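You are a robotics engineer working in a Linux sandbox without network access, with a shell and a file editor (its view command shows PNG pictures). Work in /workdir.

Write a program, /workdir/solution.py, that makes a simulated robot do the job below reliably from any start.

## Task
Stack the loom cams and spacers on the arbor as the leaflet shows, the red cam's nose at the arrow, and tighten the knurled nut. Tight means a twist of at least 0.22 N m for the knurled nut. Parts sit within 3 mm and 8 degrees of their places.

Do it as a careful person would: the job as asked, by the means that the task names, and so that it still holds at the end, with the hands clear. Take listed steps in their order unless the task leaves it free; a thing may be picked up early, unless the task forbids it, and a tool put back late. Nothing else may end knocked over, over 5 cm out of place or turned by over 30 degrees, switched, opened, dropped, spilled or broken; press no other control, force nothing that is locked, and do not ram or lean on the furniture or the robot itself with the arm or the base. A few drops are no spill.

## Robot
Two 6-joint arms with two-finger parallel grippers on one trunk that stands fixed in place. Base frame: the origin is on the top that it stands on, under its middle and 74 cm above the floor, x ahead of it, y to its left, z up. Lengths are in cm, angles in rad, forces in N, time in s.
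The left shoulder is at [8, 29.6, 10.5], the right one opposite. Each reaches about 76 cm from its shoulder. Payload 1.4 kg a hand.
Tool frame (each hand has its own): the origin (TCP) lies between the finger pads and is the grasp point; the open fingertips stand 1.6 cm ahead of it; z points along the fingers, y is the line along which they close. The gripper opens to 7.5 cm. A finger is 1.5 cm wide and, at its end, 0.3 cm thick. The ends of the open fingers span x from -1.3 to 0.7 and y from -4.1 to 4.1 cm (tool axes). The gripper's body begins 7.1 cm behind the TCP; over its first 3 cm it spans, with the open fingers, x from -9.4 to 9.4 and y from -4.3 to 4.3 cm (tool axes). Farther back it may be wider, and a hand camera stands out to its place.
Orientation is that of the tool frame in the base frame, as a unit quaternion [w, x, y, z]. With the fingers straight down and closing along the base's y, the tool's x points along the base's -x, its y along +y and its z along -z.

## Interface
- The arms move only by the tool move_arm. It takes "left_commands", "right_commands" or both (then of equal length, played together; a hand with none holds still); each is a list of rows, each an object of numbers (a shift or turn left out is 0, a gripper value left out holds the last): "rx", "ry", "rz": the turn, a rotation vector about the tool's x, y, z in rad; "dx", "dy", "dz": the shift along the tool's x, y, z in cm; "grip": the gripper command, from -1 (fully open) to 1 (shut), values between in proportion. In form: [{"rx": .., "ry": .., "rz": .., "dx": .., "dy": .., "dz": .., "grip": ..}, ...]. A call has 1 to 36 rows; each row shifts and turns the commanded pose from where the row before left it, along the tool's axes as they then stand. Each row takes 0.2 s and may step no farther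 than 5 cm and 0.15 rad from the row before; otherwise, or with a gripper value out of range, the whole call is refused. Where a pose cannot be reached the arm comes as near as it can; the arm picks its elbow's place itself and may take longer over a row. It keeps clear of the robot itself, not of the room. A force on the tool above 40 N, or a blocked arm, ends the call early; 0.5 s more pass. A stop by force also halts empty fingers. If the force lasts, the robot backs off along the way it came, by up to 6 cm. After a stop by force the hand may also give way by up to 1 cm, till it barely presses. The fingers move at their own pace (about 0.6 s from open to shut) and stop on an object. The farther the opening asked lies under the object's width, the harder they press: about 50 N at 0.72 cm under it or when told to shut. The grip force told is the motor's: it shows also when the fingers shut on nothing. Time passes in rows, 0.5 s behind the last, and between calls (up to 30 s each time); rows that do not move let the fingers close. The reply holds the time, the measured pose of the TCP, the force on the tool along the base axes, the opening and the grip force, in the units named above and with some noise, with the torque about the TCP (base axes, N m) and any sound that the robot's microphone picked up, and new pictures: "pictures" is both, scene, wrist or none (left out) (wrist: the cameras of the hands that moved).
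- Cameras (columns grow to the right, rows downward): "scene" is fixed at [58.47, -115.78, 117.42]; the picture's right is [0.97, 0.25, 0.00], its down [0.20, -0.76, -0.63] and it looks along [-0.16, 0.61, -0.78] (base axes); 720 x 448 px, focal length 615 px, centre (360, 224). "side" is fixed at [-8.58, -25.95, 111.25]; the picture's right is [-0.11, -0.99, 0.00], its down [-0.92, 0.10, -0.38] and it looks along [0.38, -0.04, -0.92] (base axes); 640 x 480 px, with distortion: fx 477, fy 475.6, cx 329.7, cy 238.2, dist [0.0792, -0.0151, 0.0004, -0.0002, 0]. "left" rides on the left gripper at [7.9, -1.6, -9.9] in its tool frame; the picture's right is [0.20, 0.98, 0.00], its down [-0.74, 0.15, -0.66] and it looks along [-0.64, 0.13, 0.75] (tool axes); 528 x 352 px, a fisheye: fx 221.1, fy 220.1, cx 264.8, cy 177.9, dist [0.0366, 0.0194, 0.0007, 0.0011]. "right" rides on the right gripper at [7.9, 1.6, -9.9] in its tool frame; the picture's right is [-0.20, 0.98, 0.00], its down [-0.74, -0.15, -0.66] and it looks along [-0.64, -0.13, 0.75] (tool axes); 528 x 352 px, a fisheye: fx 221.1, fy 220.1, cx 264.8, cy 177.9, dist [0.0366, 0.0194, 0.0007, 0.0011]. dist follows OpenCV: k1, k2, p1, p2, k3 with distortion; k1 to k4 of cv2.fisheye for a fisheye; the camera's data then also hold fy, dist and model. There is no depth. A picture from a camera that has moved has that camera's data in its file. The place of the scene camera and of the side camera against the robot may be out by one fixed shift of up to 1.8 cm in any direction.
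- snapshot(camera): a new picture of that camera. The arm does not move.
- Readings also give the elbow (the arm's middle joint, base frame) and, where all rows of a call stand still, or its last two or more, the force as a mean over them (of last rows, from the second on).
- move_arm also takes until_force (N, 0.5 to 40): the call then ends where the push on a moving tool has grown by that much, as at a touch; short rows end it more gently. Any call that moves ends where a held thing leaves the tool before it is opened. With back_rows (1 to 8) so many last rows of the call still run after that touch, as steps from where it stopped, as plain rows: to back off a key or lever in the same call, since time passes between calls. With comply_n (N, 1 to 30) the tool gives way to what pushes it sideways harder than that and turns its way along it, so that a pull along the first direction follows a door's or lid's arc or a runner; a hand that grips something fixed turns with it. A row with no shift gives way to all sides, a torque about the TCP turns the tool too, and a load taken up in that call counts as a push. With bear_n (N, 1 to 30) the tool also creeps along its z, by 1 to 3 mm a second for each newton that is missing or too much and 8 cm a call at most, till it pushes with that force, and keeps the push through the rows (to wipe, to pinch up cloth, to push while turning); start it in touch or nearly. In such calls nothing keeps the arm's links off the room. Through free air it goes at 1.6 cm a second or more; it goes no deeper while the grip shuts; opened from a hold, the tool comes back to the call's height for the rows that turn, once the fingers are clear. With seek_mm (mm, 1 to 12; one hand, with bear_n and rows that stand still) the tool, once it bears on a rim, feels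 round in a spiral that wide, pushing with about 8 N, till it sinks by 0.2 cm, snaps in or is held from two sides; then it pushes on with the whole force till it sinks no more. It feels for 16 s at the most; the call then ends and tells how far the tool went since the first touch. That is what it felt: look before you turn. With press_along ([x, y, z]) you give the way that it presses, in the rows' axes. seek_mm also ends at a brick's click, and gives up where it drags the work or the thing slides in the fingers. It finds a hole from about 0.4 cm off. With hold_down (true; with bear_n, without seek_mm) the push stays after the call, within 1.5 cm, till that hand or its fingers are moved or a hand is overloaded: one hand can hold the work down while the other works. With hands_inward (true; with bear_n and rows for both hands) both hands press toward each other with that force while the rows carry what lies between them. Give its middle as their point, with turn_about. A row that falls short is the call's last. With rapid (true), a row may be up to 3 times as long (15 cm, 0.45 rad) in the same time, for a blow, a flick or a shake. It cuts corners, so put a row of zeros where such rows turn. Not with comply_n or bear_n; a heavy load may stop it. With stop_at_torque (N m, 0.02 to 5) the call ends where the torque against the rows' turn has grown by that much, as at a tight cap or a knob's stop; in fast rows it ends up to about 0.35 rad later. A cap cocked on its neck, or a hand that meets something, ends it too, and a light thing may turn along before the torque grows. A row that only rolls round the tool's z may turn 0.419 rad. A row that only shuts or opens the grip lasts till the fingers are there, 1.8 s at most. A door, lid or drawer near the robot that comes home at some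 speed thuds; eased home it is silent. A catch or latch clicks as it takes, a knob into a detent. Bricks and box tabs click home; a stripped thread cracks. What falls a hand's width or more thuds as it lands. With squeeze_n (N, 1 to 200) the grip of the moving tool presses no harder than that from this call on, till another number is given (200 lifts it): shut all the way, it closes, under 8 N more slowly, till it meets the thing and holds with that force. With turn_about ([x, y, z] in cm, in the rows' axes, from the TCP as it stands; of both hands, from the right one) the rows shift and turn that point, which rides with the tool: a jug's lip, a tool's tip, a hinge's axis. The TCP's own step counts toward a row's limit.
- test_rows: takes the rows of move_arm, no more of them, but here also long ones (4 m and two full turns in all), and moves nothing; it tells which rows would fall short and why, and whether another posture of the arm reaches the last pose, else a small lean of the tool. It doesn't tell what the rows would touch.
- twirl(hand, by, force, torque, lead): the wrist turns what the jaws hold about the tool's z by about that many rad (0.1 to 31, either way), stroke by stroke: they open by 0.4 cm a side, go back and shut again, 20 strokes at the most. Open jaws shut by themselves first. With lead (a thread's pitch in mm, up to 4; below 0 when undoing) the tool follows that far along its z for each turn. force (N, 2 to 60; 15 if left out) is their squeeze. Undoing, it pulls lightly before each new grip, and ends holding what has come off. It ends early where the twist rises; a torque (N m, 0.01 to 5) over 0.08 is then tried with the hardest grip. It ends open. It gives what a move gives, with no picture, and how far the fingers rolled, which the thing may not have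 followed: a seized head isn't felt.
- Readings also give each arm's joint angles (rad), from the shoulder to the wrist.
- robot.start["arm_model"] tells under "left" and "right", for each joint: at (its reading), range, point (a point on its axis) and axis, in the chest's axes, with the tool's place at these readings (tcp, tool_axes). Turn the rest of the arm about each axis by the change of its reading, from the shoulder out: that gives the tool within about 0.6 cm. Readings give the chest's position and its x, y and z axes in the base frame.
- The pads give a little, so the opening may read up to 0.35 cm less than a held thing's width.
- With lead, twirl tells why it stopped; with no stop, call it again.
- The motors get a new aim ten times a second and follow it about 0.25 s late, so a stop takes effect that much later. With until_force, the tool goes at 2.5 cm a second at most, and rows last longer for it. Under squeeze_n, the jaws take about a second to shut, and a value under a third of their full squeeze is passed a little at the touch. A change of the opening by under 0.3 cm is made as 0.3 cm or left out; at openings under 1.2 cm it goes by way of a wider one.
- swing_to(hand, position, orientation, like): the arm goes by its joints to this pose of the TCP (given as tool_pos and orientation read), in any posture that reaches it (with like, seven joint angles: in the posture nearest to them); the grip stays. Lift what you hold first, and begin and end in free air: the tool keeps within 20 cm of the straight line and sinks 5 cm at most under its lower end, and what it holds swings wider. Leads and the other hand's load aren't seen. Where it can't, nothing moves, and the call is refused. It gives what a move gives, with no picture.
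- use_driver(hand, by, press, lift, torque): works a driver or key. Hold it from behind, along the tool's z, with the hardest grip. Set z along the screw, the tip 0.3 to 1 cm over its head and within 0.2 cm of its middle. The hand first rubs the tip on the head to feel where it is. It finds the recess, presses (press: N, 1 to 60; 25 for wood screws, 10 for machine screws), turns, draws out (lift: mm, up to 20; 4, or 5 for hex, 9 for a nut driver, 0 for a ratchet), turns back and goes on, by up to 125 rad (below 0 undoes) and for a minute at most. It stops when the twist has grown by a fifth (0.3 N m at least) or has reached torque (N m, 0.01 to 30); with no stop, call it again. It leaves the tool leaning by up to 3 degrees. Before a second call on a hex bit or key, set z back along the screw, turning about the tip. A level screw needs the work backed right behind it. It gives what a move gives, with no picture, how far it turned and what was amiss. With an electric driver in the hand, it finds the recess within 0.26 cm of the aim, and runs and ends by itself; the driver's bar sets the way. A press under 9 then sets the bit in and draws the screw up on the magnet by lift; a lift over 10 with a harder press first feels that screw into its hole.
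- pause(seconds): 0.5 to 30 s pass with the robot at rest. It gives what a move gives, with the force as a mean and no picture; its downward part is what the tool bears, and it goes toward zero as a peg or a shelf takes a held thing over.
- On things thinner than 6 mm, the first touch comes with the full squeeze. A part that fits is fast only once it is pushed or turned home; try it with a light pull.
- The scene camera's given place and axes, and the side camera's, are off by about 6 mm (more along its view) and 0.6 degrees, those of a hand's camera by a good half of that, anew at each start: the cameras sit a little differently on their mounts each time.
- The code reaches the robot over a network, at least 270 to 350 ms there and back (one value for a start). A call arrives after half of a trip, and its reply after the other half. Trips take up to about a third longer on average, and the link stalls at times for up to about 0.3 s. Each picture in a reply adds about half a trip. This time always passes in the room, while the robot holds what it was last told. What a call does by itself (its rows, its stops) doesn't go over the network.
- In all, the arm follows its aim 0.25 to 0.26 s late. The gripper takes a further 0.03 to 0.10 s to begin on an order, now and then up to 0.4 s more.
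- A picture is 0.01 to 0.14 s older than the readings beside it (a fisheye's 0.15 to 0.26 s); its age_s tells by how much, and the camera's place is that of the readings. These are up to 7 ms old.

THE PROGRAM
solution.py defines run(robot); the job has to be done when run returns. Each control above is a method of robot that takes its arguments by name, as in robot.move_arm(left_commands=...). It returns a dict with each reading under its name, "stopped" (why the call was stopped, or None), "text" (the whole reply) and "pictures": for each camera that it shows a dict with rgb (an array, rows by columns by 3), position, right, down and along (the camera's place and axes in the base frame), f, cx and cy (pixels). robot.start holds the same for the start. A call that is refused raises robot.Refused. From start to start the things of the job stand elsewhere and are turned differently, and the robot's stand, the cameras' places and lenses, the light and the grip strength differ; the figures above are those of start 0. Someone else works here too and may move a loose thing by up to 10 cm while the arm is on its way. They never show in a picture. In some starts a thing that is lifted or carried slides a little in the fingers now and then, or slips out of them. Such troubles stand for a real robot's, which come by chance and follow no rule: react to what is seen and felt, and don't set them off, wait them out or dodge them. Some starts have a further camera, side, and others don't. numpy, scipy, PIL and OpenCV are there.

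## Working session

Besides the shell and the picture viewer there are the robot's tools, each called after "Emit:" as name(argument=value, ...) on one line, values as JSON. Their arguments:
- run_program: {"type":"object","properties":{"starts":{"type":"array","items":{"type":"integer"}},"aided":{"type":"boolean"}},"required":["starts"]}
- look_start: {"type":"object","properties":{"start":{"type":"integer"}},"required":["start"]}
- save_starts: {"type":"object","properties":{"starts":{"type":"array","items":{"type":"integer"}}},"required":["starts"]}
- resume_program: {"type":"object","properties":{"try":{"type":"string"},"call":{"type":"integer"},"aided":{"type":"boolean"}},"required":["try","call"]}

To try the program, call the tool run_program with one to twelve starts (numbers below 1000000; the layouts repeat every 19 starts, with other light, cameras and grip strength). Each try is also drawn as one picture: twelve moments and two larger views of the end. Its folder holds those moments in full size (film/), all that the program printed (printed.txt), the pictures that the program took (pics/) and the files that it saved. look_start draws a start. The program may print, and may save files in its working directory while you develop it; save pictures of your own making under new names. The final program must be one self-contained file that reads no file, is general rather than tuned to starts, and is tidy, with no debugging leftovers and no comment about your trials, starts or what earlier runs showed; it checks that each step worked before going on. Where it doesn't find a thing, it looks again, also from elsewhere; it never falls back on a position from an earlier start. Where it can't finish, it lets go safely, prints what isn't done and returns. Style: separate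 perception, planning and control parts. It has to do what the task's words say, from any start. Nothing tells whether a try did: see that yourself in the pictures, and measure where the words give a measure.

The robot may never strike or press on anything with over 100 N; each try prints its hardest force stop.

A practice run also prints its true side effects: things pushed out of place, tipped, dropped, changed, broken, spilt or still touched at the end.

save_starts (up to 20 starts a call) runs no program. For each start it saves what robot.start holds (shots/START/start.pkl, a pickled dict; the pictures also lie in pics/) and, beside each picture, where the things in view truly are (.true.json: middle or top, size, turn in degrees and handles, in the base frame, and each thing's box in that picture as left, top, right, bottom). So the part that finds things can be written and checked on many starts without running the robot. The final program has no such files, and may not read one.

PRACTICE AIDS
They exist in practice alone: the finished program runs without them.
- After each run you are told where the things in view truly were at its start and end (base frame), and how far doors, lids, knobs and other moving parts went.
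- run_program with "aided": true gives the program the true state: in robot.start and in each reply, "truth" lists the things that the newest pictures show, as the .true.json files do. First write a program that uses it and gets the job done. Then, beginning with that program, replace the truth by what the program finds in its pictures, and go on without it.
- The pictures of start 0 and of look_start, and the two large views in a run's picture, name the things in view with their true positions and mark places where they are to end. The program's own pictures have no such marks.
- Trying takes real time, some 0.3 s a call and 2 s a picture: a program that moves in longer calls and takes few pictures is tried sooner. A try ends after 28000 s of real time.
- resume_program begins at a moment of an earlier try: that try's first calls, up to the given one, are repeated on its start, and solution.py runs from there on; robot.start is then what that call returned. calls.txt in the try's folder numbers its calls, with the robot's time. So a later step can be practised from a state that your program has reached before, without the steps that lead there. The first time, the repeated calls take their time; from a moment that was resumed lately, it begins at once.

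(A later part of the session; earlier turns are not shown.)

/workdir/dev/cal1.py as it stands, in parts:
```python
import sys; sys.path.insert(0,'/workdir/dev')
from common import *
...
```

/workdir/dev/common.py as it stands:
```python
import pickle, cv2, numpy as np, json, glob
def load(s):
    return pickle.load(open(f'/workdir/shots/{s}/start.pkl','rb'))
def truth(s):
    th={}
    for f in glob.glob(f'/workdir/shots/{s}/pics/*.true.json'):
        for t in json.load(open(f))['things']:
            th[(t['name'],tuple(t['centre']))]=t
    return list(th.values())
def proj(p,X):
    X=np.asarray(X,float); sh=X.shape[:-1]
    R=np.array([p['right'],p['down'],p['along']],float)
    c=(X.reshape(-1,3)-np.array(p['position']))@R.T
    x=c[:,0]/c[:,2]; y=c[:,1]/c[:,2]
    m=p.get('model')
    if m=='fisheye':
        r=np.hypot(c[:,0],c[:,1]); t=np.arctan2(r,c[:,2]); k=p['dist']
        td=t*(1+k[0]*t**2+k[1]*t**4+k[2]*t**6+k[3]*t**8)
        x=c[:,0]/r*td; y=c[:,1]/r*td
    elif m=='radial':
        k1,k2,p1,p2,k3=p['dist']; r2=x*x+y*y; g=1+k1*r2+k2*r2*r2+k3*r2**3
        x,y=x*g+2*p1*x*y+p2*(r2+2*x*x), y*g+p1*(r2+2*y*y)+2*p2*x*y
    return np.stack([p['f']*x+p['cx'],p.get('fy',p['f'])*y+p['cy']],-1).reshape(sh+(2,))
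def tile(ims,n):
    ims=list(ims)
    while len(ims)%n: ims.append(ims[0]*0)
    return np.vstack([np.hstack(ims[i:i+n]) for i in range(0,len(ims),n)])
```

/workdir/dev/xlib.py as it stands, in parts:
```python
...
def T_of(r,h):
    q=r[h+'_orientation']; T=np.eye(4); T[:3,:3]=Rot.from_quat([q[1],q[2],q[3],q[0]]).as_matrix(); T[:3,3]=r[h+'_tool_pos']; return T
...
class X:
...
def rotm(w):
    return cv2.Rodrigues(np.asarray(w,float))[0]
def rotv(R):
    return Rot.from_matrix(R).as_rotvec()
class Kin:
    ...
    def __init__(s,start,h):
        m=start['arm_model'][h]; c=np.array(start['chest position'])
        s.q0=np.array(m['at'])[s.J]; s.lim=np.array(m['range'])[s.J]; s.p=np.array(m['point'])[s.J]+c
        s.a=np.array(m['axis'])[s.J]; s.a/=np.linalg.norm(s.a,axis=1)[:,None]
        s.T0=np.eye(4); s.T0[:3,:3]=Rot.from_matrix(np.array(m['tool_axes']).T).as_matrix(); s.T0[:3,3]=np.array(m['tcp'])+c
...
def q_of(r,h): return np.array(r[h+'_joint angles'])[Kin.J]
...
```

View /workdir/v/a.png

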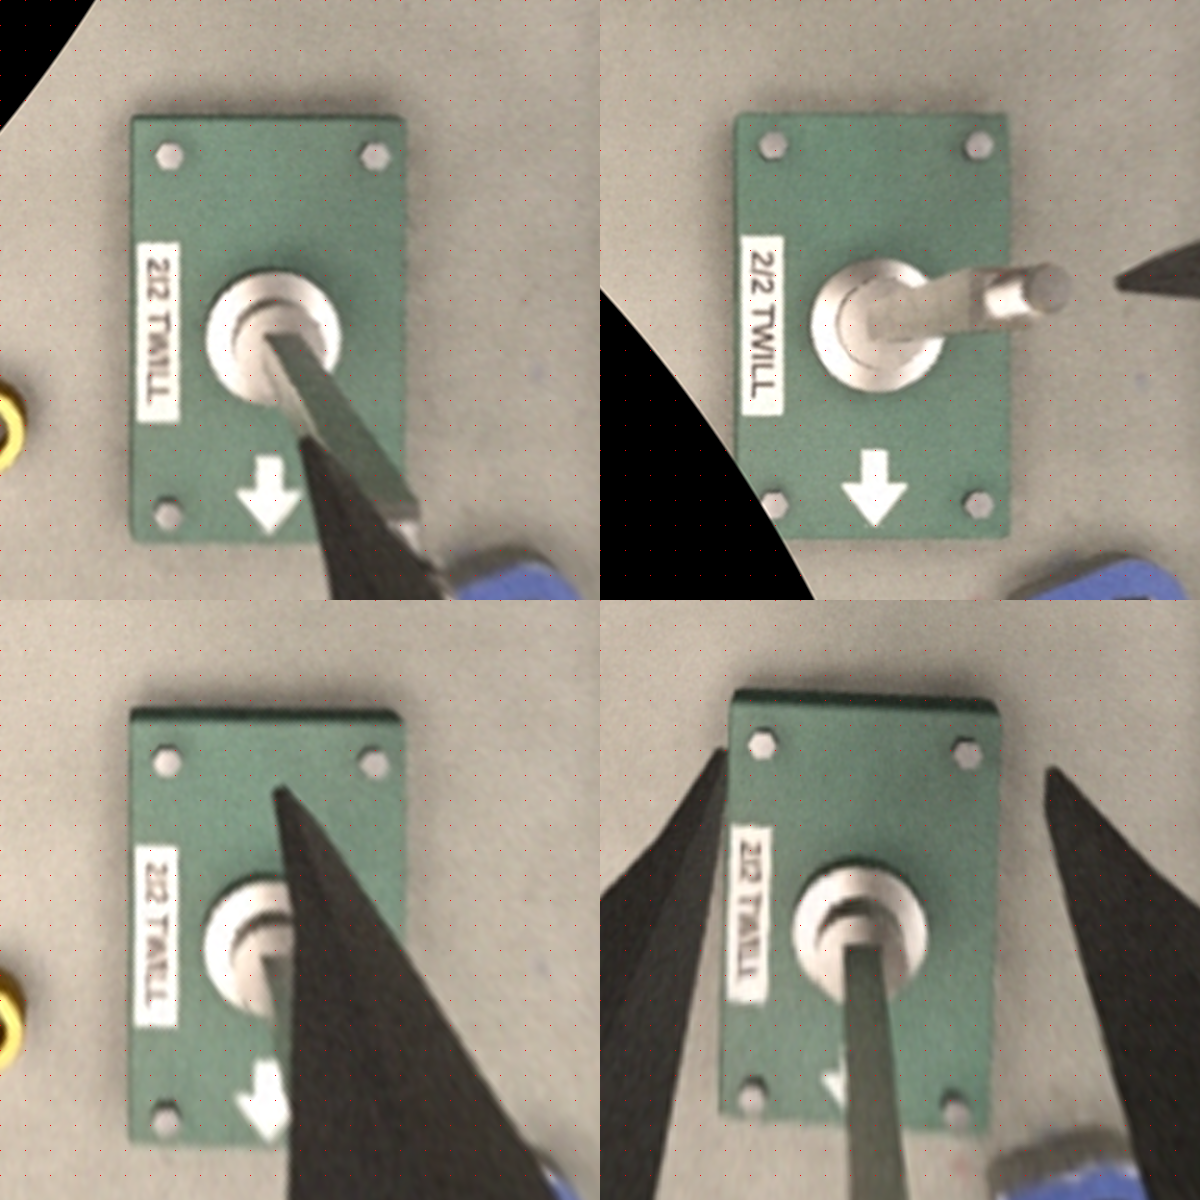

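```bash
cd /workdir; cat > dev/vis0.py <<'EOF'
# measuring rig: parametric edge models and bundle adjustment
import sys; sys.path.insert(0,'/workdir/dev')
from common import *
from xlib import rotm,rotv,T_of,Kin,q_of
from scipy.ndimage import gaussian_filter1d
from scipy.optimize import least_squares
CH=dict(red=(1,-.5,-.5),green=(-.5,1,-.5),blue=(-.5,-.5,1),yellow=(.5,.5,-1),brass=(.8,.2,-1),plate=(-1.6,1.3,.3),white=(.6,.1,.3),dark=(-.33,-.33,-.33))
D0=dict(R=2.25,rn=1.15,dn=3.5,hole=.8,so=1.7,si=1.05,co=2.1,ci=1.05,L=8.5,Wd=5.5,pz=1.2,lx=3.6,ly0=-5.3,ly1=-3.6,a0=5.1,a1=6.5,a2=8.2,aw=.5,ah=1.3,fl=2.6,fz=1.5,bx=7.1,by=4.1,br=.5,bz=1.5,sr=.5,tz=14.,tr=.4,sq=.7,qz=11.8)
def circle(r,z,n,c=(0,0),sgn=1):
    a=np.arange(n)*2*np.pi/n; O=np.c_[np.cos(a),np.sin(a),0*a]
    return O*r+[c[0],c[1],z],O*sgn,np.c_[-O[:,1],O[:,0],0*a]
def poly(V,z,ns,sgn=1):
    V=np.array(V,float);P=[];O=[];T=[]
    for a,b,n in zip(V,np.roll(V,-1,0),ns):
        if n==0: continue
        t=(b-a)/np.linalg.norm(b-a); s=(np.arange(n)+1.)/(n+1)
        P.append(np.c_[a+s[:,None]*(b-a),np.full(n,z)]); T.append(np.tile([*t,0],(n,1))); O.append(np.tile([t[1]*sgn,-t[0]*sgn,0],(n,1)))
    return np.vstack(P),np.vstack(O),np.vstack(T)
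def egg(D,z):
    b=np.arccos((D['R']-D['rn'])/D['dn'])
    a1=np.linspace(b,2*np.pi-b,32); a2=np.linspace(-b,b,12); s=np.arange(1,10)/10
    u=lambda a:np.c_[np.cos(a),np.sin(a),0*a]
    O=np.vstack([u(a1),u(a2),u(s*0+b),u(s*0-b)]); f=np.r_[a1*0,a2*0+1,s,s]
    P=O*(D['R']+f*(D['rn']-D['R']))[:,None]+np.c_[f*D['dn'],0*f,0*f+z]
    return P,O,np.c_[-O[:,1],O[:,0],0*f]
def sil(E,eye,h):
    P,O,T=E; P=P.copy(); P[((eye-P)*O).sum(1)>0,2]-=h; return P,O,T
def shape(kind,D,eye):
    if kind in('red','green','blue','yellow'):
        h=D['hole']; return [(egg(D,1.2),kind),(poly([(h,h),(-h,h),(-h,-h),(h,-h)],1.2,[4]*4,-1),kind)]
    if kind=='spacer': return [(sil(circle(D['so'],1.2,40),eye,1.2),'brass')]
    if kind=='collar': return [(sil(circle(D['co'],1.,40),eye,1.),'dark')]
    if kind=='plate':
        L,W,z=D['L'],D['Wd'],D['pz']
        out=[(sil(poly([(L,W),(-L,W),(-L,-W),(L,-W)],z,[30,20,30,20]),eye,z),'plate'),
         (poly([(D['lx'],D['ly1']),(-D['lx'],D['ly1']),(-D['lx'],D['ly0']),(D['lx'],D['ly0'])],z,[16,4,0,4]),'white'),
         (poly([(D['a0'],-D['aw']),(D['a1'],-D['aw']),(D['a1'],-D['ah']),(D['a2'],0),(D['a1'],D['ah']),(D['a1'],D['aw']),(D['a0'],D['aw'])],z,[3,1,6,6,1,3,2]),'white'),
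         (circle(D['fl'],D['fz'],32,sgn=-1),'plate')]
        for sx in(1,-1):
            for sy in(1,-1): out.append((circle(D['br'],D['bz'],10,(sx*D['bx'],sy*D['by']),-1),'plate'))
        return out
def edges(kind,D,eye):
    S=shape(kind,D,eye)
    return [np.vstack([s[0][i] for s in S]) for i in range(3)]+[np.vstack([np.tile(CH[s[1]],(len(s[0][0]),1)) for s in S])]
def camT(p):
    T=np.eye(4); U,_,V=np.linalg.svd(np.array([p['right'],p['down'],p['along']]).T); T[:3,:3]=U@V; T[:3,3]=p['position']; return T
def withT(p,T):
    q=dict(p); q['right'],q['down'],q['along']=T[:3,:3].T; q['position']=T[:3,3]; return q
def ap(T,P): return P@T[:3,:3].T+T[:3,3]
def flat(x,y,a,z=0):
    T=np.eye(4); T[:3,:3]=rotm([0,0,a]); T[:3,3]=x,y,z; return T
def inc(T,x):
    S=T.copy(); S[:3,:3]=rotm(x[:3])@T[:3,:3]; S[:3,3]+=x[3:]; return S
def prep(p):
    im=p['rgb'].astype(np.float32); g=np.median(im[20:130,150:380].reshape(-1,3),0); im=im/g
    dark=(cv2.GaussianBlur(im,(0,0),1).max(2)<.5).astype(np.uint8); dark=cv2.morphologyEx(dark,cv2.MORPH_OPEN,np.ones((3,3)))
    n,l=cv2.connectedComponents(dark); m=np.isin(l,[k for k in set(l[340,200:330])|set(l[[0,0,-1,-1],[0,-1,0,-1]]) if k])
    return im,cv2.dilate(m.astype(np.uint8),np.ones((7,7)))
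def measure(p,im,mask,To,kind,D,reach):
    eye=ap(np.linalg.inv(To),p['position']); P,O,T,W=edges(kind,D,eye)
    u=proj(p,ap(To,P)); t=proj(p,ap(To,P+.01*T))-u; o=proj(p,ap(To,P+.01*O))-u
    n=np.c_[t[:,1],-t[:,0]]; n/=np.linalg.norm(n,axis=1)[:,None]; n*=np.sign((n*o).sum(1))[:,None]; t=np.c_[-n[:,1],n[:,0]]
    s=np.arange(-reach-3,reach+3.01,.5); prof=0
    for k in(-1,0,1):
        g=(u[:,None]+s[None,:,None]*n[:,None]+k*t[:,None]).astype(np.float32); prof=prof+cv2.remap(im,g[...,0],g[...,1],cv2.INTER_LINEAR)/3
    f=(prof*W[:,None]).sum(2); d=-gaussian_filter1d(f,1.6,axis=1,order=1)*2
    sc=d*np.exp(-.5*(s/reach)**2); sc[:,:6]=sc[:,-6:]=-9; k=sc.argmax(1); i=np.arange(len(k))
    for _ in range(2): k=k+(d[i,k+1]>d[i,k]).astype(int)-(d[i,k-1]>d[i,k]).astype(int)
    a,b,c=d[i,k-1],d[i,k],d[i,k+1]; off=s[k]+.5*np.clip(.5*(a-c)/np.minimum(a-2*b+c,-1e-6),-1,1)
    ui=np.round(u).astype(int); ins=(ui[:,0]>5)&(ui[:,0]<im.shape[1]-6)&(ui[:,1]>5)&(ui[:,1]<im.shape[0]-6)
    ok=ins&(b>.025); ok[ins]&=mask[ui[ins,1],ui[ins,0]]==0
    ray=ap(To,P)-p['position']; ok&=ray@p['along']/np.linalg.norm(ray,axis=1)>.35; ok&=-ray[:,2]/np.linalg.norm(ray,axis=1)>.4
    return ok,u+off[:,None]*n,n,eye
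def resid(p,To,kind,D,m):
    ok,f,n,eye=m; P=edges(kind,D,eye)[0]
    return ((proj(p,ap(To,P[ok]))-f[ok])*n[ok]).sum(1)
def fitcam(p,im,mask,objs,D,T,reaches=(14,10,7,5,3,2)):
    for reach in reaches:
        q=withT(p,T); M=[measure(q,im,mask,To,k,D,reach) for k,To in objs]
        PP=np.vstack([ap(To,edges(k,D,m[3])[0][m[0]]) for (k,To),m in zip(objs,M)]); F=np.vstack([m[1][m[0]] for m in M]); N=np.vstack([m[2][m[0]] for m in M])
        T0=camT(p)
        f=lambda x:np.r_[((proj(withT(p,inc(T,x)),PP)-F)*N).sum(1),(T[:3,3]+x[3:]-T0[:3,3])*reach*.2]
        r=least_squares(f,np.zeros(6),loss='cauchy',f_scale=reach/4); T=inc(T,r.x)
    e=np.abs(r.fun[:-3]); return T,np.median(e),(e<1).sum(),len(e)
def draw(p,objs,D,scale=2):
    im=cv2.resize(p['rgb'][:,:,::-1],None,fx=scale,fy=scale,interpolation=cv2.INTER_CUBIC)
    for k,To in objs:
        for u in proj(p,ap(To,edges(k,D,ap(np.linalg.inv(To),p['position']))[0])):
            x,y=np.round((u+.5)*scale-.5).astype(int)
            if 0<=x<im.shape[1] and 0<=y<im.shape[0]: im[y,x]=(255,0,255)
    return im
def camobj(k,x,y,a):
    a=np.radians(a); return k,flat(x-1.2*np.cos(a),y-1.2*np.sin(a),a)
EOF
cat > dev/cal2.py <<'EOF'
from vis0 import *
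np.set_printoptions(precision=2,suppress=True,linewidth=200)
L=pickle.load(open('/workdir/runs/004_start5/log.pkl','rb'))
objs=[camobj('red',33.7,23.5,105),camobj('green',22.5,28.2,-140),camobj('blue',36,-7.7,-177),camobj('yellow',30.8,-25.1,179),('spacer',flat(39.7,33.2,0)),('spacer',flat(32.1,36,0)),('spacer',flat(15.4,-.2,0)),('collar',flat(13,-16.2,0)),('plate',flat(26.8,3.85,-np.pi/2))]
D=dict(D0); V=[]
for i in list(range(1,34)):
    h,p=list(L[i][2]['pictures'].items())[0]; im,mask=prep(p); T0=camT(p); best=None
    for w in ([1,-1.3,-2.6],[0,0,0],[0,-3,0],[0,3,0],[3,0,0],[-3,0,0]):
        r=fitcam(p,im,mask,objs,D,inc(T0,np.r_[np.radians(w),0,0,0]))
        if best is None or r[2]>best[2]: best=r
        if best[2]>.75*best[3]: break
    T=best[0]; M=T_of(L[i][2],h); Mt=T@np.linalg.inv(T0)@M
    print(i,h,'rot',np.degrees(rotv(T[:3,:3]@T0[:3,:3].T)),'cam',T[:3,3]-T0[:3,3],'tcp',Mt[:3,3]-M[:3,3],'%.2f %d %d'%best[1:],q_of(L[i][2],h))
    V.append((i,h,T))
pickle.dump((V,objs),open('/workdir/dev/cal2.pkl','wb'))
cv2.imwrite('/workdir/v/a.png',tile([draw(withT(L[i][2]['pictures'][h],T),objs,D,1.5) for i,h,T in [V[k] for k in(1,2,6,24)]],2))
EOF
cd dev; time python3 cal2.py
```

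```text
1 left rot [ 0.69 -0.23 -2.23] cam [-0.21  0.52  0.06] tcp [-0.12  0.34  0.11] 0.35 345 431 [0.06 0.07 1.66 1.42 1.56 0.06]
2 left rot [ 0.75 -0.76 -2.09] cam [0.3  0.5  0.02] tcp [0.27 0.39 0.06] 0.35 423 503 [ 0.76  0.24  1.41  1.49  1.56 -0.  ]
3 left rot [ 1.6  -1.23 -2.61] cam [-0.84  0.05 -0.4 ] tcp [-0.39  0.05 -0.13] 0.38 355 414 [0.68 0.21 1.46 1.49 1.56 1.18]
4 left rot [ 1.41 -0.41 -1.81] cam [ 0.65 -0.46  0.26] tcp [ 0.51 -0.07  0.06] 0.33 361 402 [ 0.98  0.21  1.45  1.5   1.56 -1.35]
5 left rot [ 0.4  -0.8  -2.77] cam [ 0.13  0.6  -0.08] tcp [ 0.05  0.37 -0.02] 0.42 374 451 [ 0.51  0.04  1.65  1.47  1.57 -0.3 ]
6 left rot [ 0.77 -0.3  -2.07] cam [0.42 0.6  0.1 ] tcp [0.26 0.53 0.04] 0.39 371 413 [ 0.62  0.04  1.85  1.23  1.56 -0.4 ]
7 left rot [ 0.95 -0.54 -1.81] cam [0.66 0.12 0.25] tcp [0.51 0.23 0.13] 0.25 249 298 [ 0.76  0.04  1.85  1.25  1.56 -0.78]
8 left rot [ 0.72 -1.05 -2.42] cam [0.44 0.19 0.08] tcp [0.29 0.26 0.  ] 0.32 170 213 [ 0.72  0.04  2.09  1.03  1.56 -0.84]
9 left rot [ 0.71 -0.37 -2.65] cam [0.42 0.36 0.1 ] tcp [0.25 0.21 0.08] 0.38 399 437 [ 0.47 -0.05  1.89  1.33  1.57 -0.42]
10 left rot [ 0.73  0.7  -2.72] cam [0.24 0.55 0.26] tcp [0.05 0.32 0.15] 0.33 334 404 [ 0.28  0.23  1.71  1.22  1.57 -0.09]
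11 left rot [ 0.82  0.41 -2.53] cam [0.1  0.51 0.23] tcp [-0.03  0.3   0.15] 0.37 258 314 [ 0.28  0.26  1.8   1.07  1.57 -0.08]
12 left rot [ 0.64  0.54 -1.79] cam [0.65 0.31 0.21] tcp [0.33 0.32 0.1 ] 0.36 158 180 [ 0.38  0.25  1.93  0.98  1.57 -0.9 ]
13 left rot [ 1.59 -0.64 -2.42] cam [-0.42  0.23 -0.11] tcp [-0.16  0.19  0.07] 0.25 171 200 [0.2  0.26 1.9  0.98 1.57 0.44]
14 left rot [ 0.69  0.38 -2.1 ] cam [-0.11  0.23  0.14] tcp [-0.12  0.08  0.11] 0.33 187 202 [-0.19  0.19  1.88  1.1   1.57 -0.17]
15 left rot [ 0.67  0.48 -2.14] cam [-0.26  0.25  0.22] tcp [-0.28  0.07  0.17] 0.37 173 182 [-0.19  0.19  1.96  0.98  1.57 -0.18]
16 left rot [17.91  0.18  1.35] cam [-0.2  -4.46 -2.03] tcp [-0.44 -1.74  0.81] 0.35 64 80 [-0.34  0.29  1.82  1.01  1.57  0.68]
17 left rot [ 1.18 -0.26 -1.55] cam [-0.28  0.26 -0.01] tcp [-0.19  0.25  0.06] 0.43 192 248 [ 0.04 -0.16  2.23  1.07  1.57  0.07]
18 left rot [ 1.11  0.26 -2.24] cam [-0.61 -0.03 -0.02] tcp [-0.41 -0.03  0.08] 0.26 192 200 [-0.08 -0.17  2.35  0.97  1.57  0.6 ]
19 left rot [ 1.53 -0.28 -1.4 ] cam [-0.29  0.16  0.03] tcp [-0.21  0.24  0.11] 0.43 149 206 [ 0.05 -0.17  2.36  0.97  1.57  0.  ]
20 left rot [ 1.19  0.3  -2.25] cam [-0.6  -0.22 -0.07] tcp [-0.37 -0.13  0.07] 0.24 201 216 [-0.19 -0.26  2.1   1.33  1.57  0.75]
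21 right rot [-1.34 -2.61  1.15] cam [-0.95  0.06 -0.28] tcp [-0.52 -0.02  0.05] 0.30 254 315 [0.36 0.45 1.29 1.41 1.56 0.02]
22 right rot [-1.27  0.02  1.58] cam [-0.17 -0.27 -0.15] tcp [-0.17 -0.27 -0.15] 0.10 79 79 [0.4  0.77 0.99 1.38 1.56 0.21]
23 right rot [-1.34 -0.1   1.19] cam [-0.09 -0.13 -0.04] tcp [-0.07 -0.19 -0.03] 0.10 66 66 [0.4  0.77 1.04 1.31 1.56 0.21]
24 right rot [-1.66 -1.18  0.83] cam [-0.18  0.04 -0.2 ] tcp [-0.02 -0.16 -0.16] 0.61 176 278 [ 0.6   0.62  1.3   1.25  1.56 -0.08]
25 right rot [-0.95 -2.27  1.35] cam [-0.34 -0.21 -0.38] tcp [-0.03 -0.21 -0.16] 0.72 142 230 [ 0.6   0.62  1.37  1.17  1.56 -0.08]
26 right rot [-1.68 -2.09  1.04] cam [-0.67  0.23 -0.29] tcp [-0.32  0.08 -0.03] 0.37 210 267 [ 0.21  0.17  1.82  1.16  1.57 -0.12]
27 right rot [-1.6  -0.26  1.64] cam [-0.27  0.06  0.03] tcp [-0.19  0.01  0.1 ] 0.19 163 170 [0.17 0.19 1.97 0.97 1.57 0.15]
28 right rot [-2.19  0.63  1.48] cam [-0.19  0.42 -0.36] tcp [-0.09  0.07 -0.06] 0.15 76 76 [0.04 0.1  2.11 0.95 1.57 1.24]
29 right rot [-1.32 -0.2   0.76] cam [-0.05 -0.09  0.4 ] tcp [-0.12 -0.3   0.23] 0.26 129 138 [ 0.34  0.1   2.11  0.95  1.56 -1.21]
30 right rot [-1.47 -1.56  1.39] cam [-0.02 -0.03 -0.25] tcp [ 0.15 -0.11 -0.16] 0.24 244 287 [ 0.7  -0.13  2.13  1.13  1.56 -0.  ]
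31 right rot [-1.7  -1.2   1.49] cam [ 0.11 -0.2  -0.12] tcp [ 0.22 -0.31 -0.09] 0.27 176 210 [ 0.92 -0.14  2.28  0.99  1.56  0.22]
32 right rot [-1.49 -1.62  1.05] cam [-0.31  0.21 -0.14] tcp [-0.1   0.09 -0.03] 0.20 280 331 [ 0.53 -0.07  1.92  1.28  1.57 -0.16]
33 right rot [-1.39 -1.5   1.37] cam [-0.3   0.16 -0.14] tcp [-0.13  0.09 -0.04] 0.22 300 369 [ 0.51 -0.03  1.81  1.36  1.57 -0.18]
real	0m6.091s
user	0m6.128s
sys	0m0.089s
```

```bash
cd /workdir/dev; cat > cal3.py <<'EOF'
from vis0 import *
from scipy.sparse import lil_matrix
np.set_printoptions(precision=2,suppress=True,linewidth=200)
L=pickle.load(open('/workdir/runs/004_start5/log.pkl','rb'))
V,objs=pickle.load(open('cal2.pkl','rb')); V=[v for v in V if v[0] not in(16,22,23,28)]
D=dict(D0); keys='R rn dn hole so co L Wd pz lx ly0 ly1 a0 a1 a2 aw ah fl fz bx by br bz'.split()
pics=[L[i][2]['pictures'][h] for i,h,T in V]; pre=[prep(p) for p in pics]; Ts=[v[2] for v in V]; O0=[o[1].copy() for o in objs]
def rs(j,T,objs,D,M): return np.concatenate([resid(withT(pics[j],T),To,k,D,m) for (k,To),m in zip(objs,M[j])])
def upd(x):
    D2=dict(D); D2.update({k:D[k]+v for k,v in zip(keys,x)}); y=x[len(keys):].reshape(-1,3)
    return D2,[(k,inc(To,np.array([0,0,a[2]*(k not in('spacer','collar')),a[0],a[1],0]))) for (k,To),a in zip(objs,y)]
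ng=len(keys)+3*len(objs)
for it,reach in enumerate((4,3,3,2,2,2,2,2)):
    M=[[measure(withT(p,T),im,mask,To,k,D,reach) for k,To in objs] for p,(im,mask),T in zip(pics,pre,Ts)]
    H=np.zeros((ng+6*len(V),)*2); g=np.zeros(len(H)); al=[]; G=[upd(np.eye(ng)[a]*1e-4) for a in range(ng)]
    for j in range(len(V)):
        r=rs(j,Ts[j],objs,D,M); w=1/(1+(r/(reach/6))**2); al.append(r)
        J=np.array([(rs(j,Ts[j],o,d,M)-r)/1e-4 for d,o in G]+[(rs(j,inc(Ts[j],e*1e-4),objs,D,M)-r)/1e-4 for e in np.eye(6)]).T
        ix=np.r_[:ng,ng+6*j:ng+6*j+6]; H[np.ix_(ix,ix)]+=J.T@(J*w[:,None]); g[ix]+=J.T@(w*r)
    for a,((k,To),T0) in enumerate(zip(objs,O0)):
        if k!='plate':
            for b in range(2): i=len(keys)+3*a+b; H[i,i]+=400; g[i]+=400*(To[b,3]-T0[b,3])
    x=-np.linalg.solve(H+1e-2*np.eye(len(H)),g); D,objs=upd(x[:ng]); Ts=[inc(T,x[ng+6*j:ng+6*j+6]) for j,T in enumerate(Ts)]
    print(np.median(np.abs(np.concatenate(al))))
print({k:round(float(D[k]),3) for k in keys})
for (k,To),T0 in zip(objs,O0): print(k,To[:2,3],To[:2,3]-T0[:2,3],np.degrees(rotv(To[:3,:3])[2]))
for (i,h,_),T,p in zip(V,Ts,pics):
    T0=camT(p); M=T_of(L[i][2],h); Mt=T@np.linalg.inv(T0)@M
    print(i,h,'rot',np.degrees(rotv(T[:3,:3]@T0[:3,:3].T)),'tool',np.degrees(rotv(M[:3,:3].T@Mt[:3,:3])),'tcp',Mt[:3,3]-M[:3,3],q_of(L[i][2],h))
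pickle.dump(([(i,h,T) for (i,h,_),T in zip(V,Ts)],objs,D),open('cal3.pkl','wb'))
cv2.imwrite('/workdir/v/a.png',tile([draw(withT(pics[k],Ts[k]),objs,D,2.5)[:600,250:1150] for k in(1,2,6,12)],2))
EOF
time python3 cal3.py
```

```text
0.3388717258837104
0.1809979145722192
0.16857817317080198
0.16643711012113996
0.1622906573841925
0.161037120690946
0.16092440525588292
0.16109176516914944
{'R': 2.23, 'rn': 1.096, 'dn': 3.521, 'hole': 0.816, 'so': 1.624, 'co': 2.052, 'L': 8.322, 'Wd': 5.382, 'pz': 1.389, 'lx': 3.533, 'ly0': -5.293, 'ly1': -3.56, 'a0': 4.856, 'a1': 6.184, 'a2': 7.935, 'aw': 0.51, 'ah': 1.421, 'fl': 2.751, 'fz': 1.763, 'bx': 6.992, 'by': 4.009, 'br': 0.597, 'bz': 1.541}
red [33.97 22.32] [-0.04 -0.02] 104.77219981719567
green [23.42 29.02] [0.   0.05] -139.98795368138863
blue [37.19 -7.64] [-0.01 -0.  ] -176.87532007562186
yellow [ 31.97 -25.09] [-0.03  0.03] 178.5013058860998
spacer [39.75 33.21] [0.05 0.01] 0.0
spacer [32.09 35.99] [-0.01 -0.01] 0.0
spacer [15.39 -0.23] [-0.01 -0.03] 0.0
collar [ 13.03 -16.23] [ 0.03 -0.03] 0.0
plate [26.79  3.97] [-0.01  0.12] -90.0410428765688
1 left rot [ 0.58 -0.22 -2.29] tool [-0.59 -0.19  2.29] tcp [-0.12  0.37  0.05] [0.06 0.07 1.66 1.42 1.56 0.06]
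2 left rot [ 0.68 -0.9  -2.06] tool [-1.1  -0.16  2.06] tcp [ 0.26  0.39 -0.04] [ 0.76  0.24  1.41  1.49  1.56 -0.  ]
3 left rot [ 1.44 -1.18 -2.72] tool [-0.74 -1.77  2.68] tcp [-0.36  0.16 -0.15] [0.68 0.21 1.46 1.49 1.56 1.18]
4 left rot [ 1.14 -0.77 -1.68] tool [0.24 1.37 1.67] tcp [ 0.34 -0.03 -0.12] [ 0.98  0.21  1.45  1.5   1.56 -1.35]
5 left rot [ 0.65 -0.32 -2.69] tool [-0.72  0.28  2.68] tcp [0.16 0.31 0.  ] [ 0.51  0.04  1.65  1.47  1.57 -0.3 ]
6 left rot [ 0.91 -0.32 -1.93] tool [-0.71  0.61  1.94] tcp [0.22 0.48 0.08] [ 0.62  0.04  1.85  1.23  1.56 -0.4 ]
7 left rot [ 0.65 -0.55 -1.93] tool [-0.56  0.65  1.92] tcp [ 0.53  0.27 -0.01] [ 0.76  0.04  1.85  1.25  1.56 -0.78]
8 left rot [ 0.85 -0.19 -2.41] tool [-0.22  0.89  2.39] tcp [0.36 0.21 0.03] [ 0.72  0.04  2.09  1.03  1.56 -0.84]
9 left rot [ 0.55 -0.51 -2.7 ] tool [-0.8   0.15  2.68] tcp [0.24 0.27 0.01] [ 0.47 -0.05  1.89  1.33  1.57 -0.42]
10 left rot [ 0.72 -0.01 -2.75] tool [-0.71  0.27  2.74] tcp [-0.06  0.3   0.08] [ 0.28  0.23  1.71  1.22  1.57 -0.09]
11 left rot [ 0.74 -0.1  -2.6 ] tool [-0.7   0.18  2.61] tcp [-0.08  0.29  0.11] [ 0.28  0.26  1.8   1.07  1.57 -0.08]
12 left rot [ 0.76  0.41 -2.12] tool [0.15 0.89 2.1 ] tcp [0.28 0.29 0.07] [ 0.38  0.25  1.93  0.98  1.57 -0.9 ]
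13 left rot [ 1.16 -0.34 -2.67] tool [-1.06 -0.6   2.67] tcp [-0.19  0.21  0.06] [0.2  0.26 1.9  0.98 1.57 0.44]
14 left rot [ 0.52 -0.16 -2.24] tool [-0.59 -0.15  2.22] tcp [-0.14  0.07  0.01] [-0.19  0.19  1.88  1.1   1.57 -0.17]
15 left rot [ 0.55  0.15 -2.35] tool [-0.52  0.13  2.36] tcp [-0.27  0.05  0.11] [-0.19  0.19  1.96  0.98  1.57 -0.18]
17 left rot [ 0.66 -0.34 -1.92] tool [-0.64 -0.35  1.93] tcp [-0.15  0.35  0.  ] [ 0.04 -0.16  2.23  1.07  1.57  0.07]
18 left rot [ 0.9  -0.05 -2.71] tool [-0.69 -0.62  2.7 ] tcp [-0.37  0.08 -0.03] [-0.08 -0.17  2.35  0.97  1.57  0.6 ]
19 left rot [ 0.88 -0.07 -1.52] tool [-0.9  -0.02  1.5 ] tcp [-0.14  0.33  0.05] [ 0.05 -0.17  2.36  0.97  1.57  0.  ]
20 left rot [ 0.87  0.11 -2.62] tool [-0.65 -0.69  2.59] tcp [-0.36  0.01 -0.06] [-0.19 -0.26  2.1   1.33  1.57  0.75]
21 right rot [-1.35 -0.82  1.21] tool [ 1.56 -0.31 -1.2 ] tcp [-0.21  0.05 -0.03] [0.36 0.45 1.29 1.41 1.56 0.02]
24 right rot [-1.58 -0.98  0.83] tool [ 1.87  0.25 -0.78] tcp [-0.05 -0.14 -0.15] [ 0.6   0.62  1.3   1.25  1.56 -0.08]
25 right rot [-1.58 -0.99  1.09] tool [ 1.87  0.25 -1.06] tcp [-0.04 -0.19 -0.08] [ 0.6   0.62  1.37  1.17  1.56 -0.08]
26 right rot [-1.23 -0.74  1.28] tool [ 1.42 -0.28 -1.26] tcp [-0.15  0.07 -0.08] [ 0.21  0.17  1.82  1.16  1.57 -0.12]
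27 right rot [-1.37 -0.17  1.67] tool [ 1.35 -0.13 -1.69] tcp [-0.14  0.02  0.01] [0.17 0.19 1.97 0.97 1.57 0.15]
29 right rot [-1.14 -0.11  0.82] tool [ 0.14  1.15 -0.8 ] tcp [-0.12 -0.2   0.1 ] [ 0.34  0.1   2.11  0.95  1.56 -1.21]
30 right rot [-1.28 -1.61  1.39] tool [ 2.   -0.39 -1.42] tcp [ 0.19 -0.12 -0.22] [ 0.7  -0.13  2.13  1.13  1.56 -0.  ]
31 right rot [-1.48 -1.74  1.45] tool [ 2.24 -0.35 -1.47] tcp [ 0.28 -0.31 -0.27] [ 0.92 -0.14  2.28  0.99  1.56  0.22]
32 right rot [-1.14 -1.37  1.06] tool [ 1.75 -0.33 -1.08] tcp [ 0.01  0.04 -0.09] [ 0.53 -0.07  1.92  1.28  1.57 -0.16]
33 right rot [-1.2  -1.37  1.34] tool [ 1.79 -0.29 -1.35] tcp [-0.06  0.08 -0.1 ] [ 0.51 -0.03  1.81  1.36  1.57 -0.18]
real	0m31.438s
user	0m53.290s
sys	0m0.186s
```

View /workdir/v/a.png

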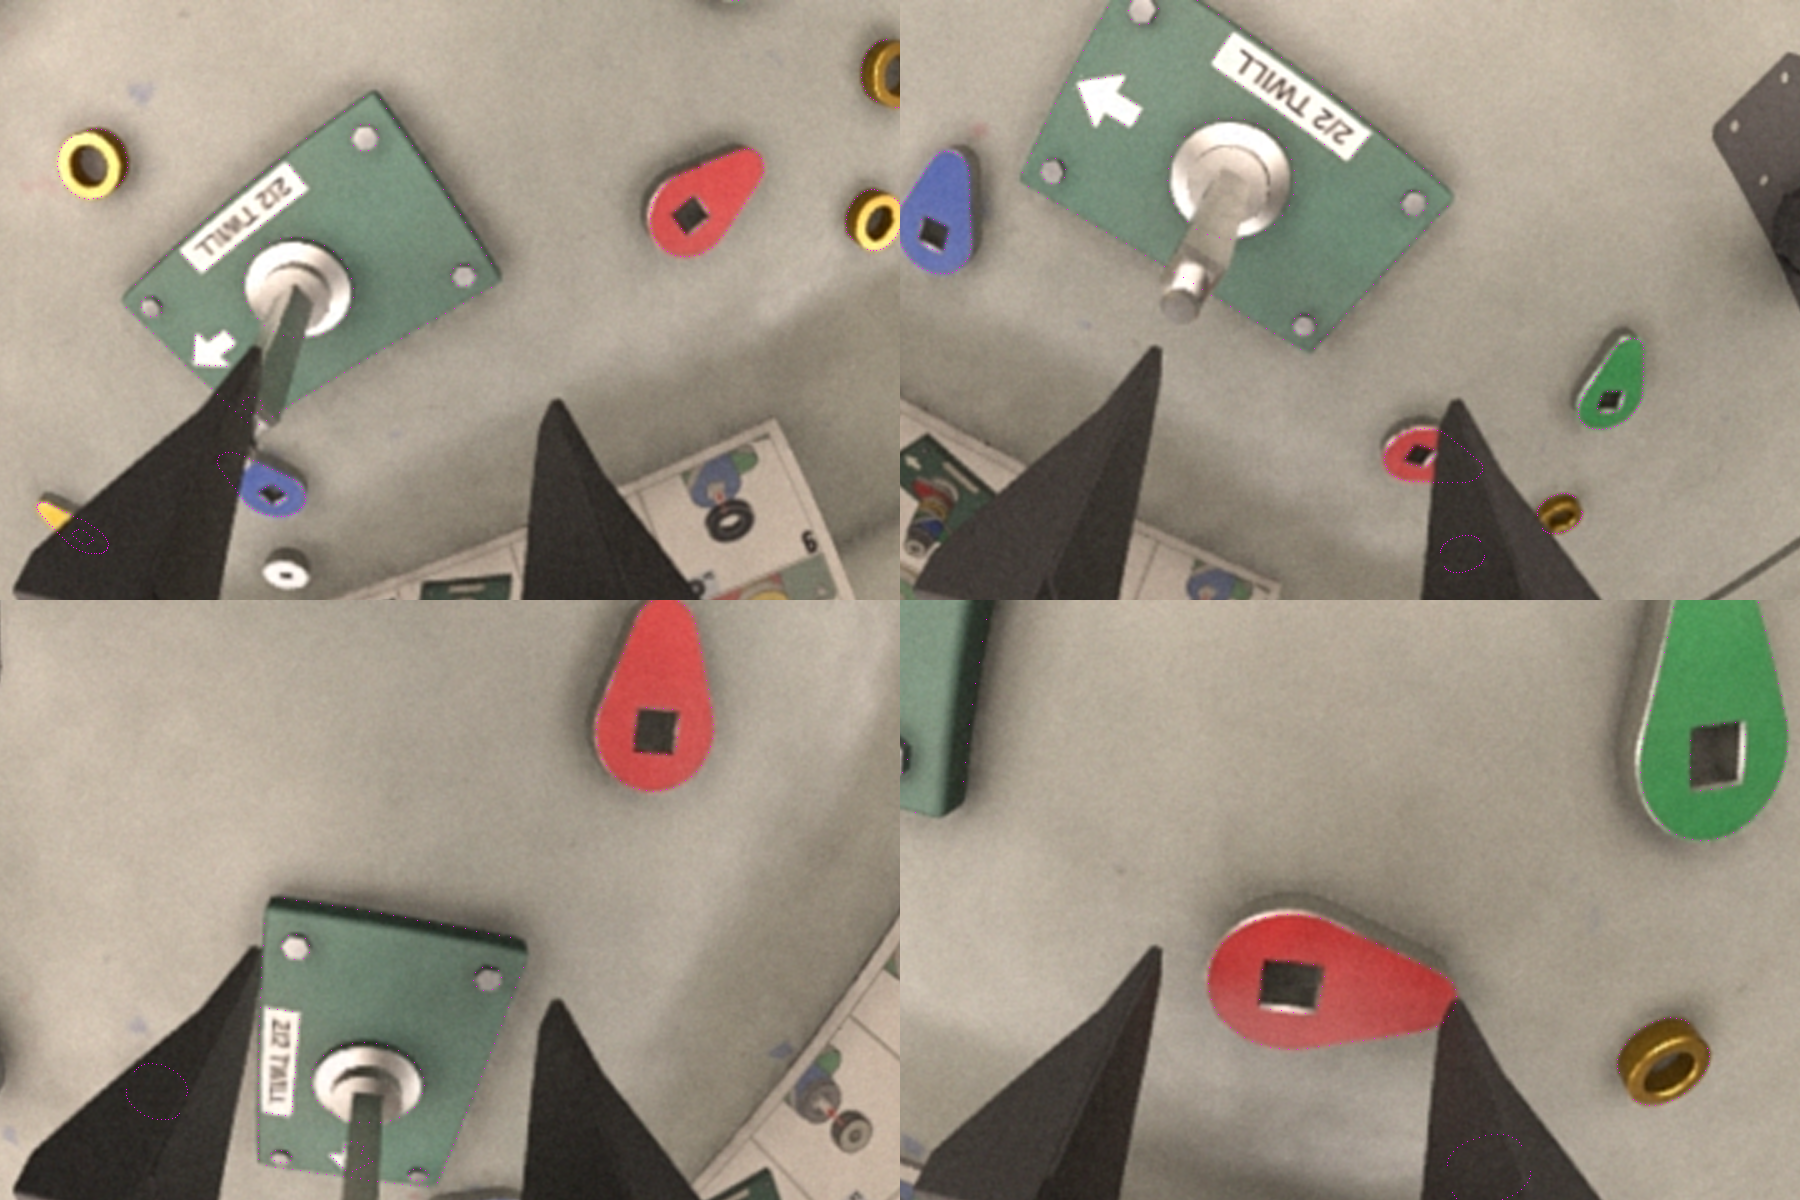

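```bash
cd /workdir/dev; sed -i 's/^    return im,cv2.dilate/    return im**float(os.environ.get("GAM",1)),cv2.dilate/; s/^import sys;/import sys,os;/' vis0.py; export OMP_NUM_THREADS=1 OPENBLAS_NUM_THREADS=1; for g in 2.2 1.6; do GAM=$g python3 cal3.py | sed -n 8,18p; done
```

```text
0.1801583014327065
{'R': 2.258, 'rn': 1.086, 'dn': 3.536, 'hole': 0.831, 'so': 1.711, 'co': 2.078, 'L': 8.343, 'Wd': 5.332, 'pz': 1.459, 'lx': 3.509, 'ly0': -4.82, 'ly1': -3.604, 'a0': 4.874, 'a1': 6.175, 'a2': 7.901, 'aw': 0.499, 'ah': 1.406, 'fl': 2.756, 'fz': 1.581, 'bx': 6.972, 'by': 3.999, 'br': 0.606, 'bz': 1.469}
red [33.99 22.29] [-0.02 -0.05] 104.26398562569261
green [23.42 28.99] [-0.    0.02] -140.00620114606016
blue [37.18 -7.66] [-0.02 -0.03] -176.74735202407632
yellow [ 32.   -25.13] [ 0.   -0.01] 178.36808493353757
spacer [39.71 33.2 ] [0.01 0.  ] 0.0
spacer [32.09 36.02] [-0.01  0.02] 0.0
spacer [15.4  -0.17] [-0.    0.03] 0.0
collar [ 13.04 -16.19] [0.04 0.01] 0.0
plate [26.82  3.95] [0.02 0.1 ] -90.09474136414326
0.13835542666136094
{'R': 2.246, 'rn': 1.092, 'dn': 3.528, 'hole': 0.826, 'so': 1.669, 'co': 2.067, 'L': 8.322, 'Wd': 5.353, 'pz': 1.436, 'lx': 3.521, 'ly0': -5.147, 'ly1': -3.583, 'a0': 4.864, 'a1': 6.177, 'a2': 7.917, 'aw': 0.505, 'ah': 1.414, 'fl': 2.76, 'fz': 1.606, 'bx': 6.982, 'by': 4.002, 'br': 0.605, 'bz': 1.499}
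red [33.98 22.31] [-0.03 -0.03] 104.47315450324822
green [23.42 29.01] [-0.    0.03] -139.97611559797656
blue [37.19 -7.65] [-0.01 -0.02] -176.8169527748473
yellow [ 31.99 -25.12] [-0.01  0.  ] 178.45072515578036
spacer [39.73 33.2 ] [0.03 0.  ] 0.0
spacer [32.09 36.  ] [-0.01  0.  ] 0.0
spacer [15.4  -0.19] [-0.    0.01] 0.0
collar [ 13.03 -16.2 ] [ 0.03 -0.  ] 0.0
plate [26.8   3.96] [0.   0.11] -90.05724703401718
```

```bash
cd /workdir/dev; export OMP_NUM_THREADS=1 OPENBLAS_NUM_THREADS=1 GAM=1.6; cat > cal4.py <<'EOF'
from vis0 import *
np.set_printoptions(precision=2,suppress=True,linewidth=200)
V,objs,D=pickle.load(open('cal3.pkl','rb')); To=objs[-1][1]
L=pickle.load(open('/workdir/runs/003_start5/log.pkl','rb'))
views=[]
for i in (8,9,10,11):
    p=L[i][2]['pictures']['left']; im,mask=prep(p)
    T=fitcam(p,im,mask,objs,D,inc(camT(p),np.r_[np.radians([1,-.7,-2.3]),0,0,0])); print(T[1:]); views.append(withT(p,T[0]))
L=pickle.load(open('/workdir/runs/004_start5/log.pkl','rb'))
for i,h,T in V:
    if i in(3,4,6,7,9): views.append(withT(L[i][2]['pictures'][h],T))
ims=[]
for p in views:
    e=ap(np.linalg.inv(To),p['position']); print(e); u=np.array([-e[1],e[0],0]); u/=np.linalg.norm(u)
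    U,Z=np.meshgrid(np.arange(-1.7,1.7,1/60),np.arange(16,0,-1/60)); X=U[...,None]*u+Z[...,None]*[0,0,1]
    uv=proj(p,ap(To,X.reshape(-1,3))).reshape(X.shape[:2]+(2,)).astype(np.float32); im=cv2.remap(p['rgb'][:,:,::-1],uv[...,0],uv[...,1],cv2.INTER_CUBIC)
    im[::60,::3]=(0,0,255); im[::3,102]=(255,0,0); im[::6,72]=(255,0,0); im[::6,132]=(255,0,0); ims.append(im)
im=tile(ims,9)
for z in range(16): cv2.putText(im,str(z),(0,(16-z)*60-3),0,.5,(0,0,255),1)
cv2.imwrite('/workdir/v/a.png',im)
pickle.dump(views,open('cal4.pkl','wb'))
EOF
python3 cal4.py
```

```text
(np.float64(0.12744325642199797), np.int64(571), 601)
(np.float64(0.17350033514520163), np.int64(355), 387)
(np.float64(0.12701768412407743), np.int64(396), 412)
(np.float64(0.2482728071634661), np.int64(328), 359)
[-3.26 -7.91 26.61]
[-12.47  -0.63  26.61]
[ 2.48 -4.07 26.17]
[-11.5    5.54  26.53]
[ 1.41 -6.6  25.72]
[-8.93  5.01 26.25]
[-19.44  -5.    20.59]
[-18.79  -1.73  20.82]
[-23.33  -6.56  22.51]
```

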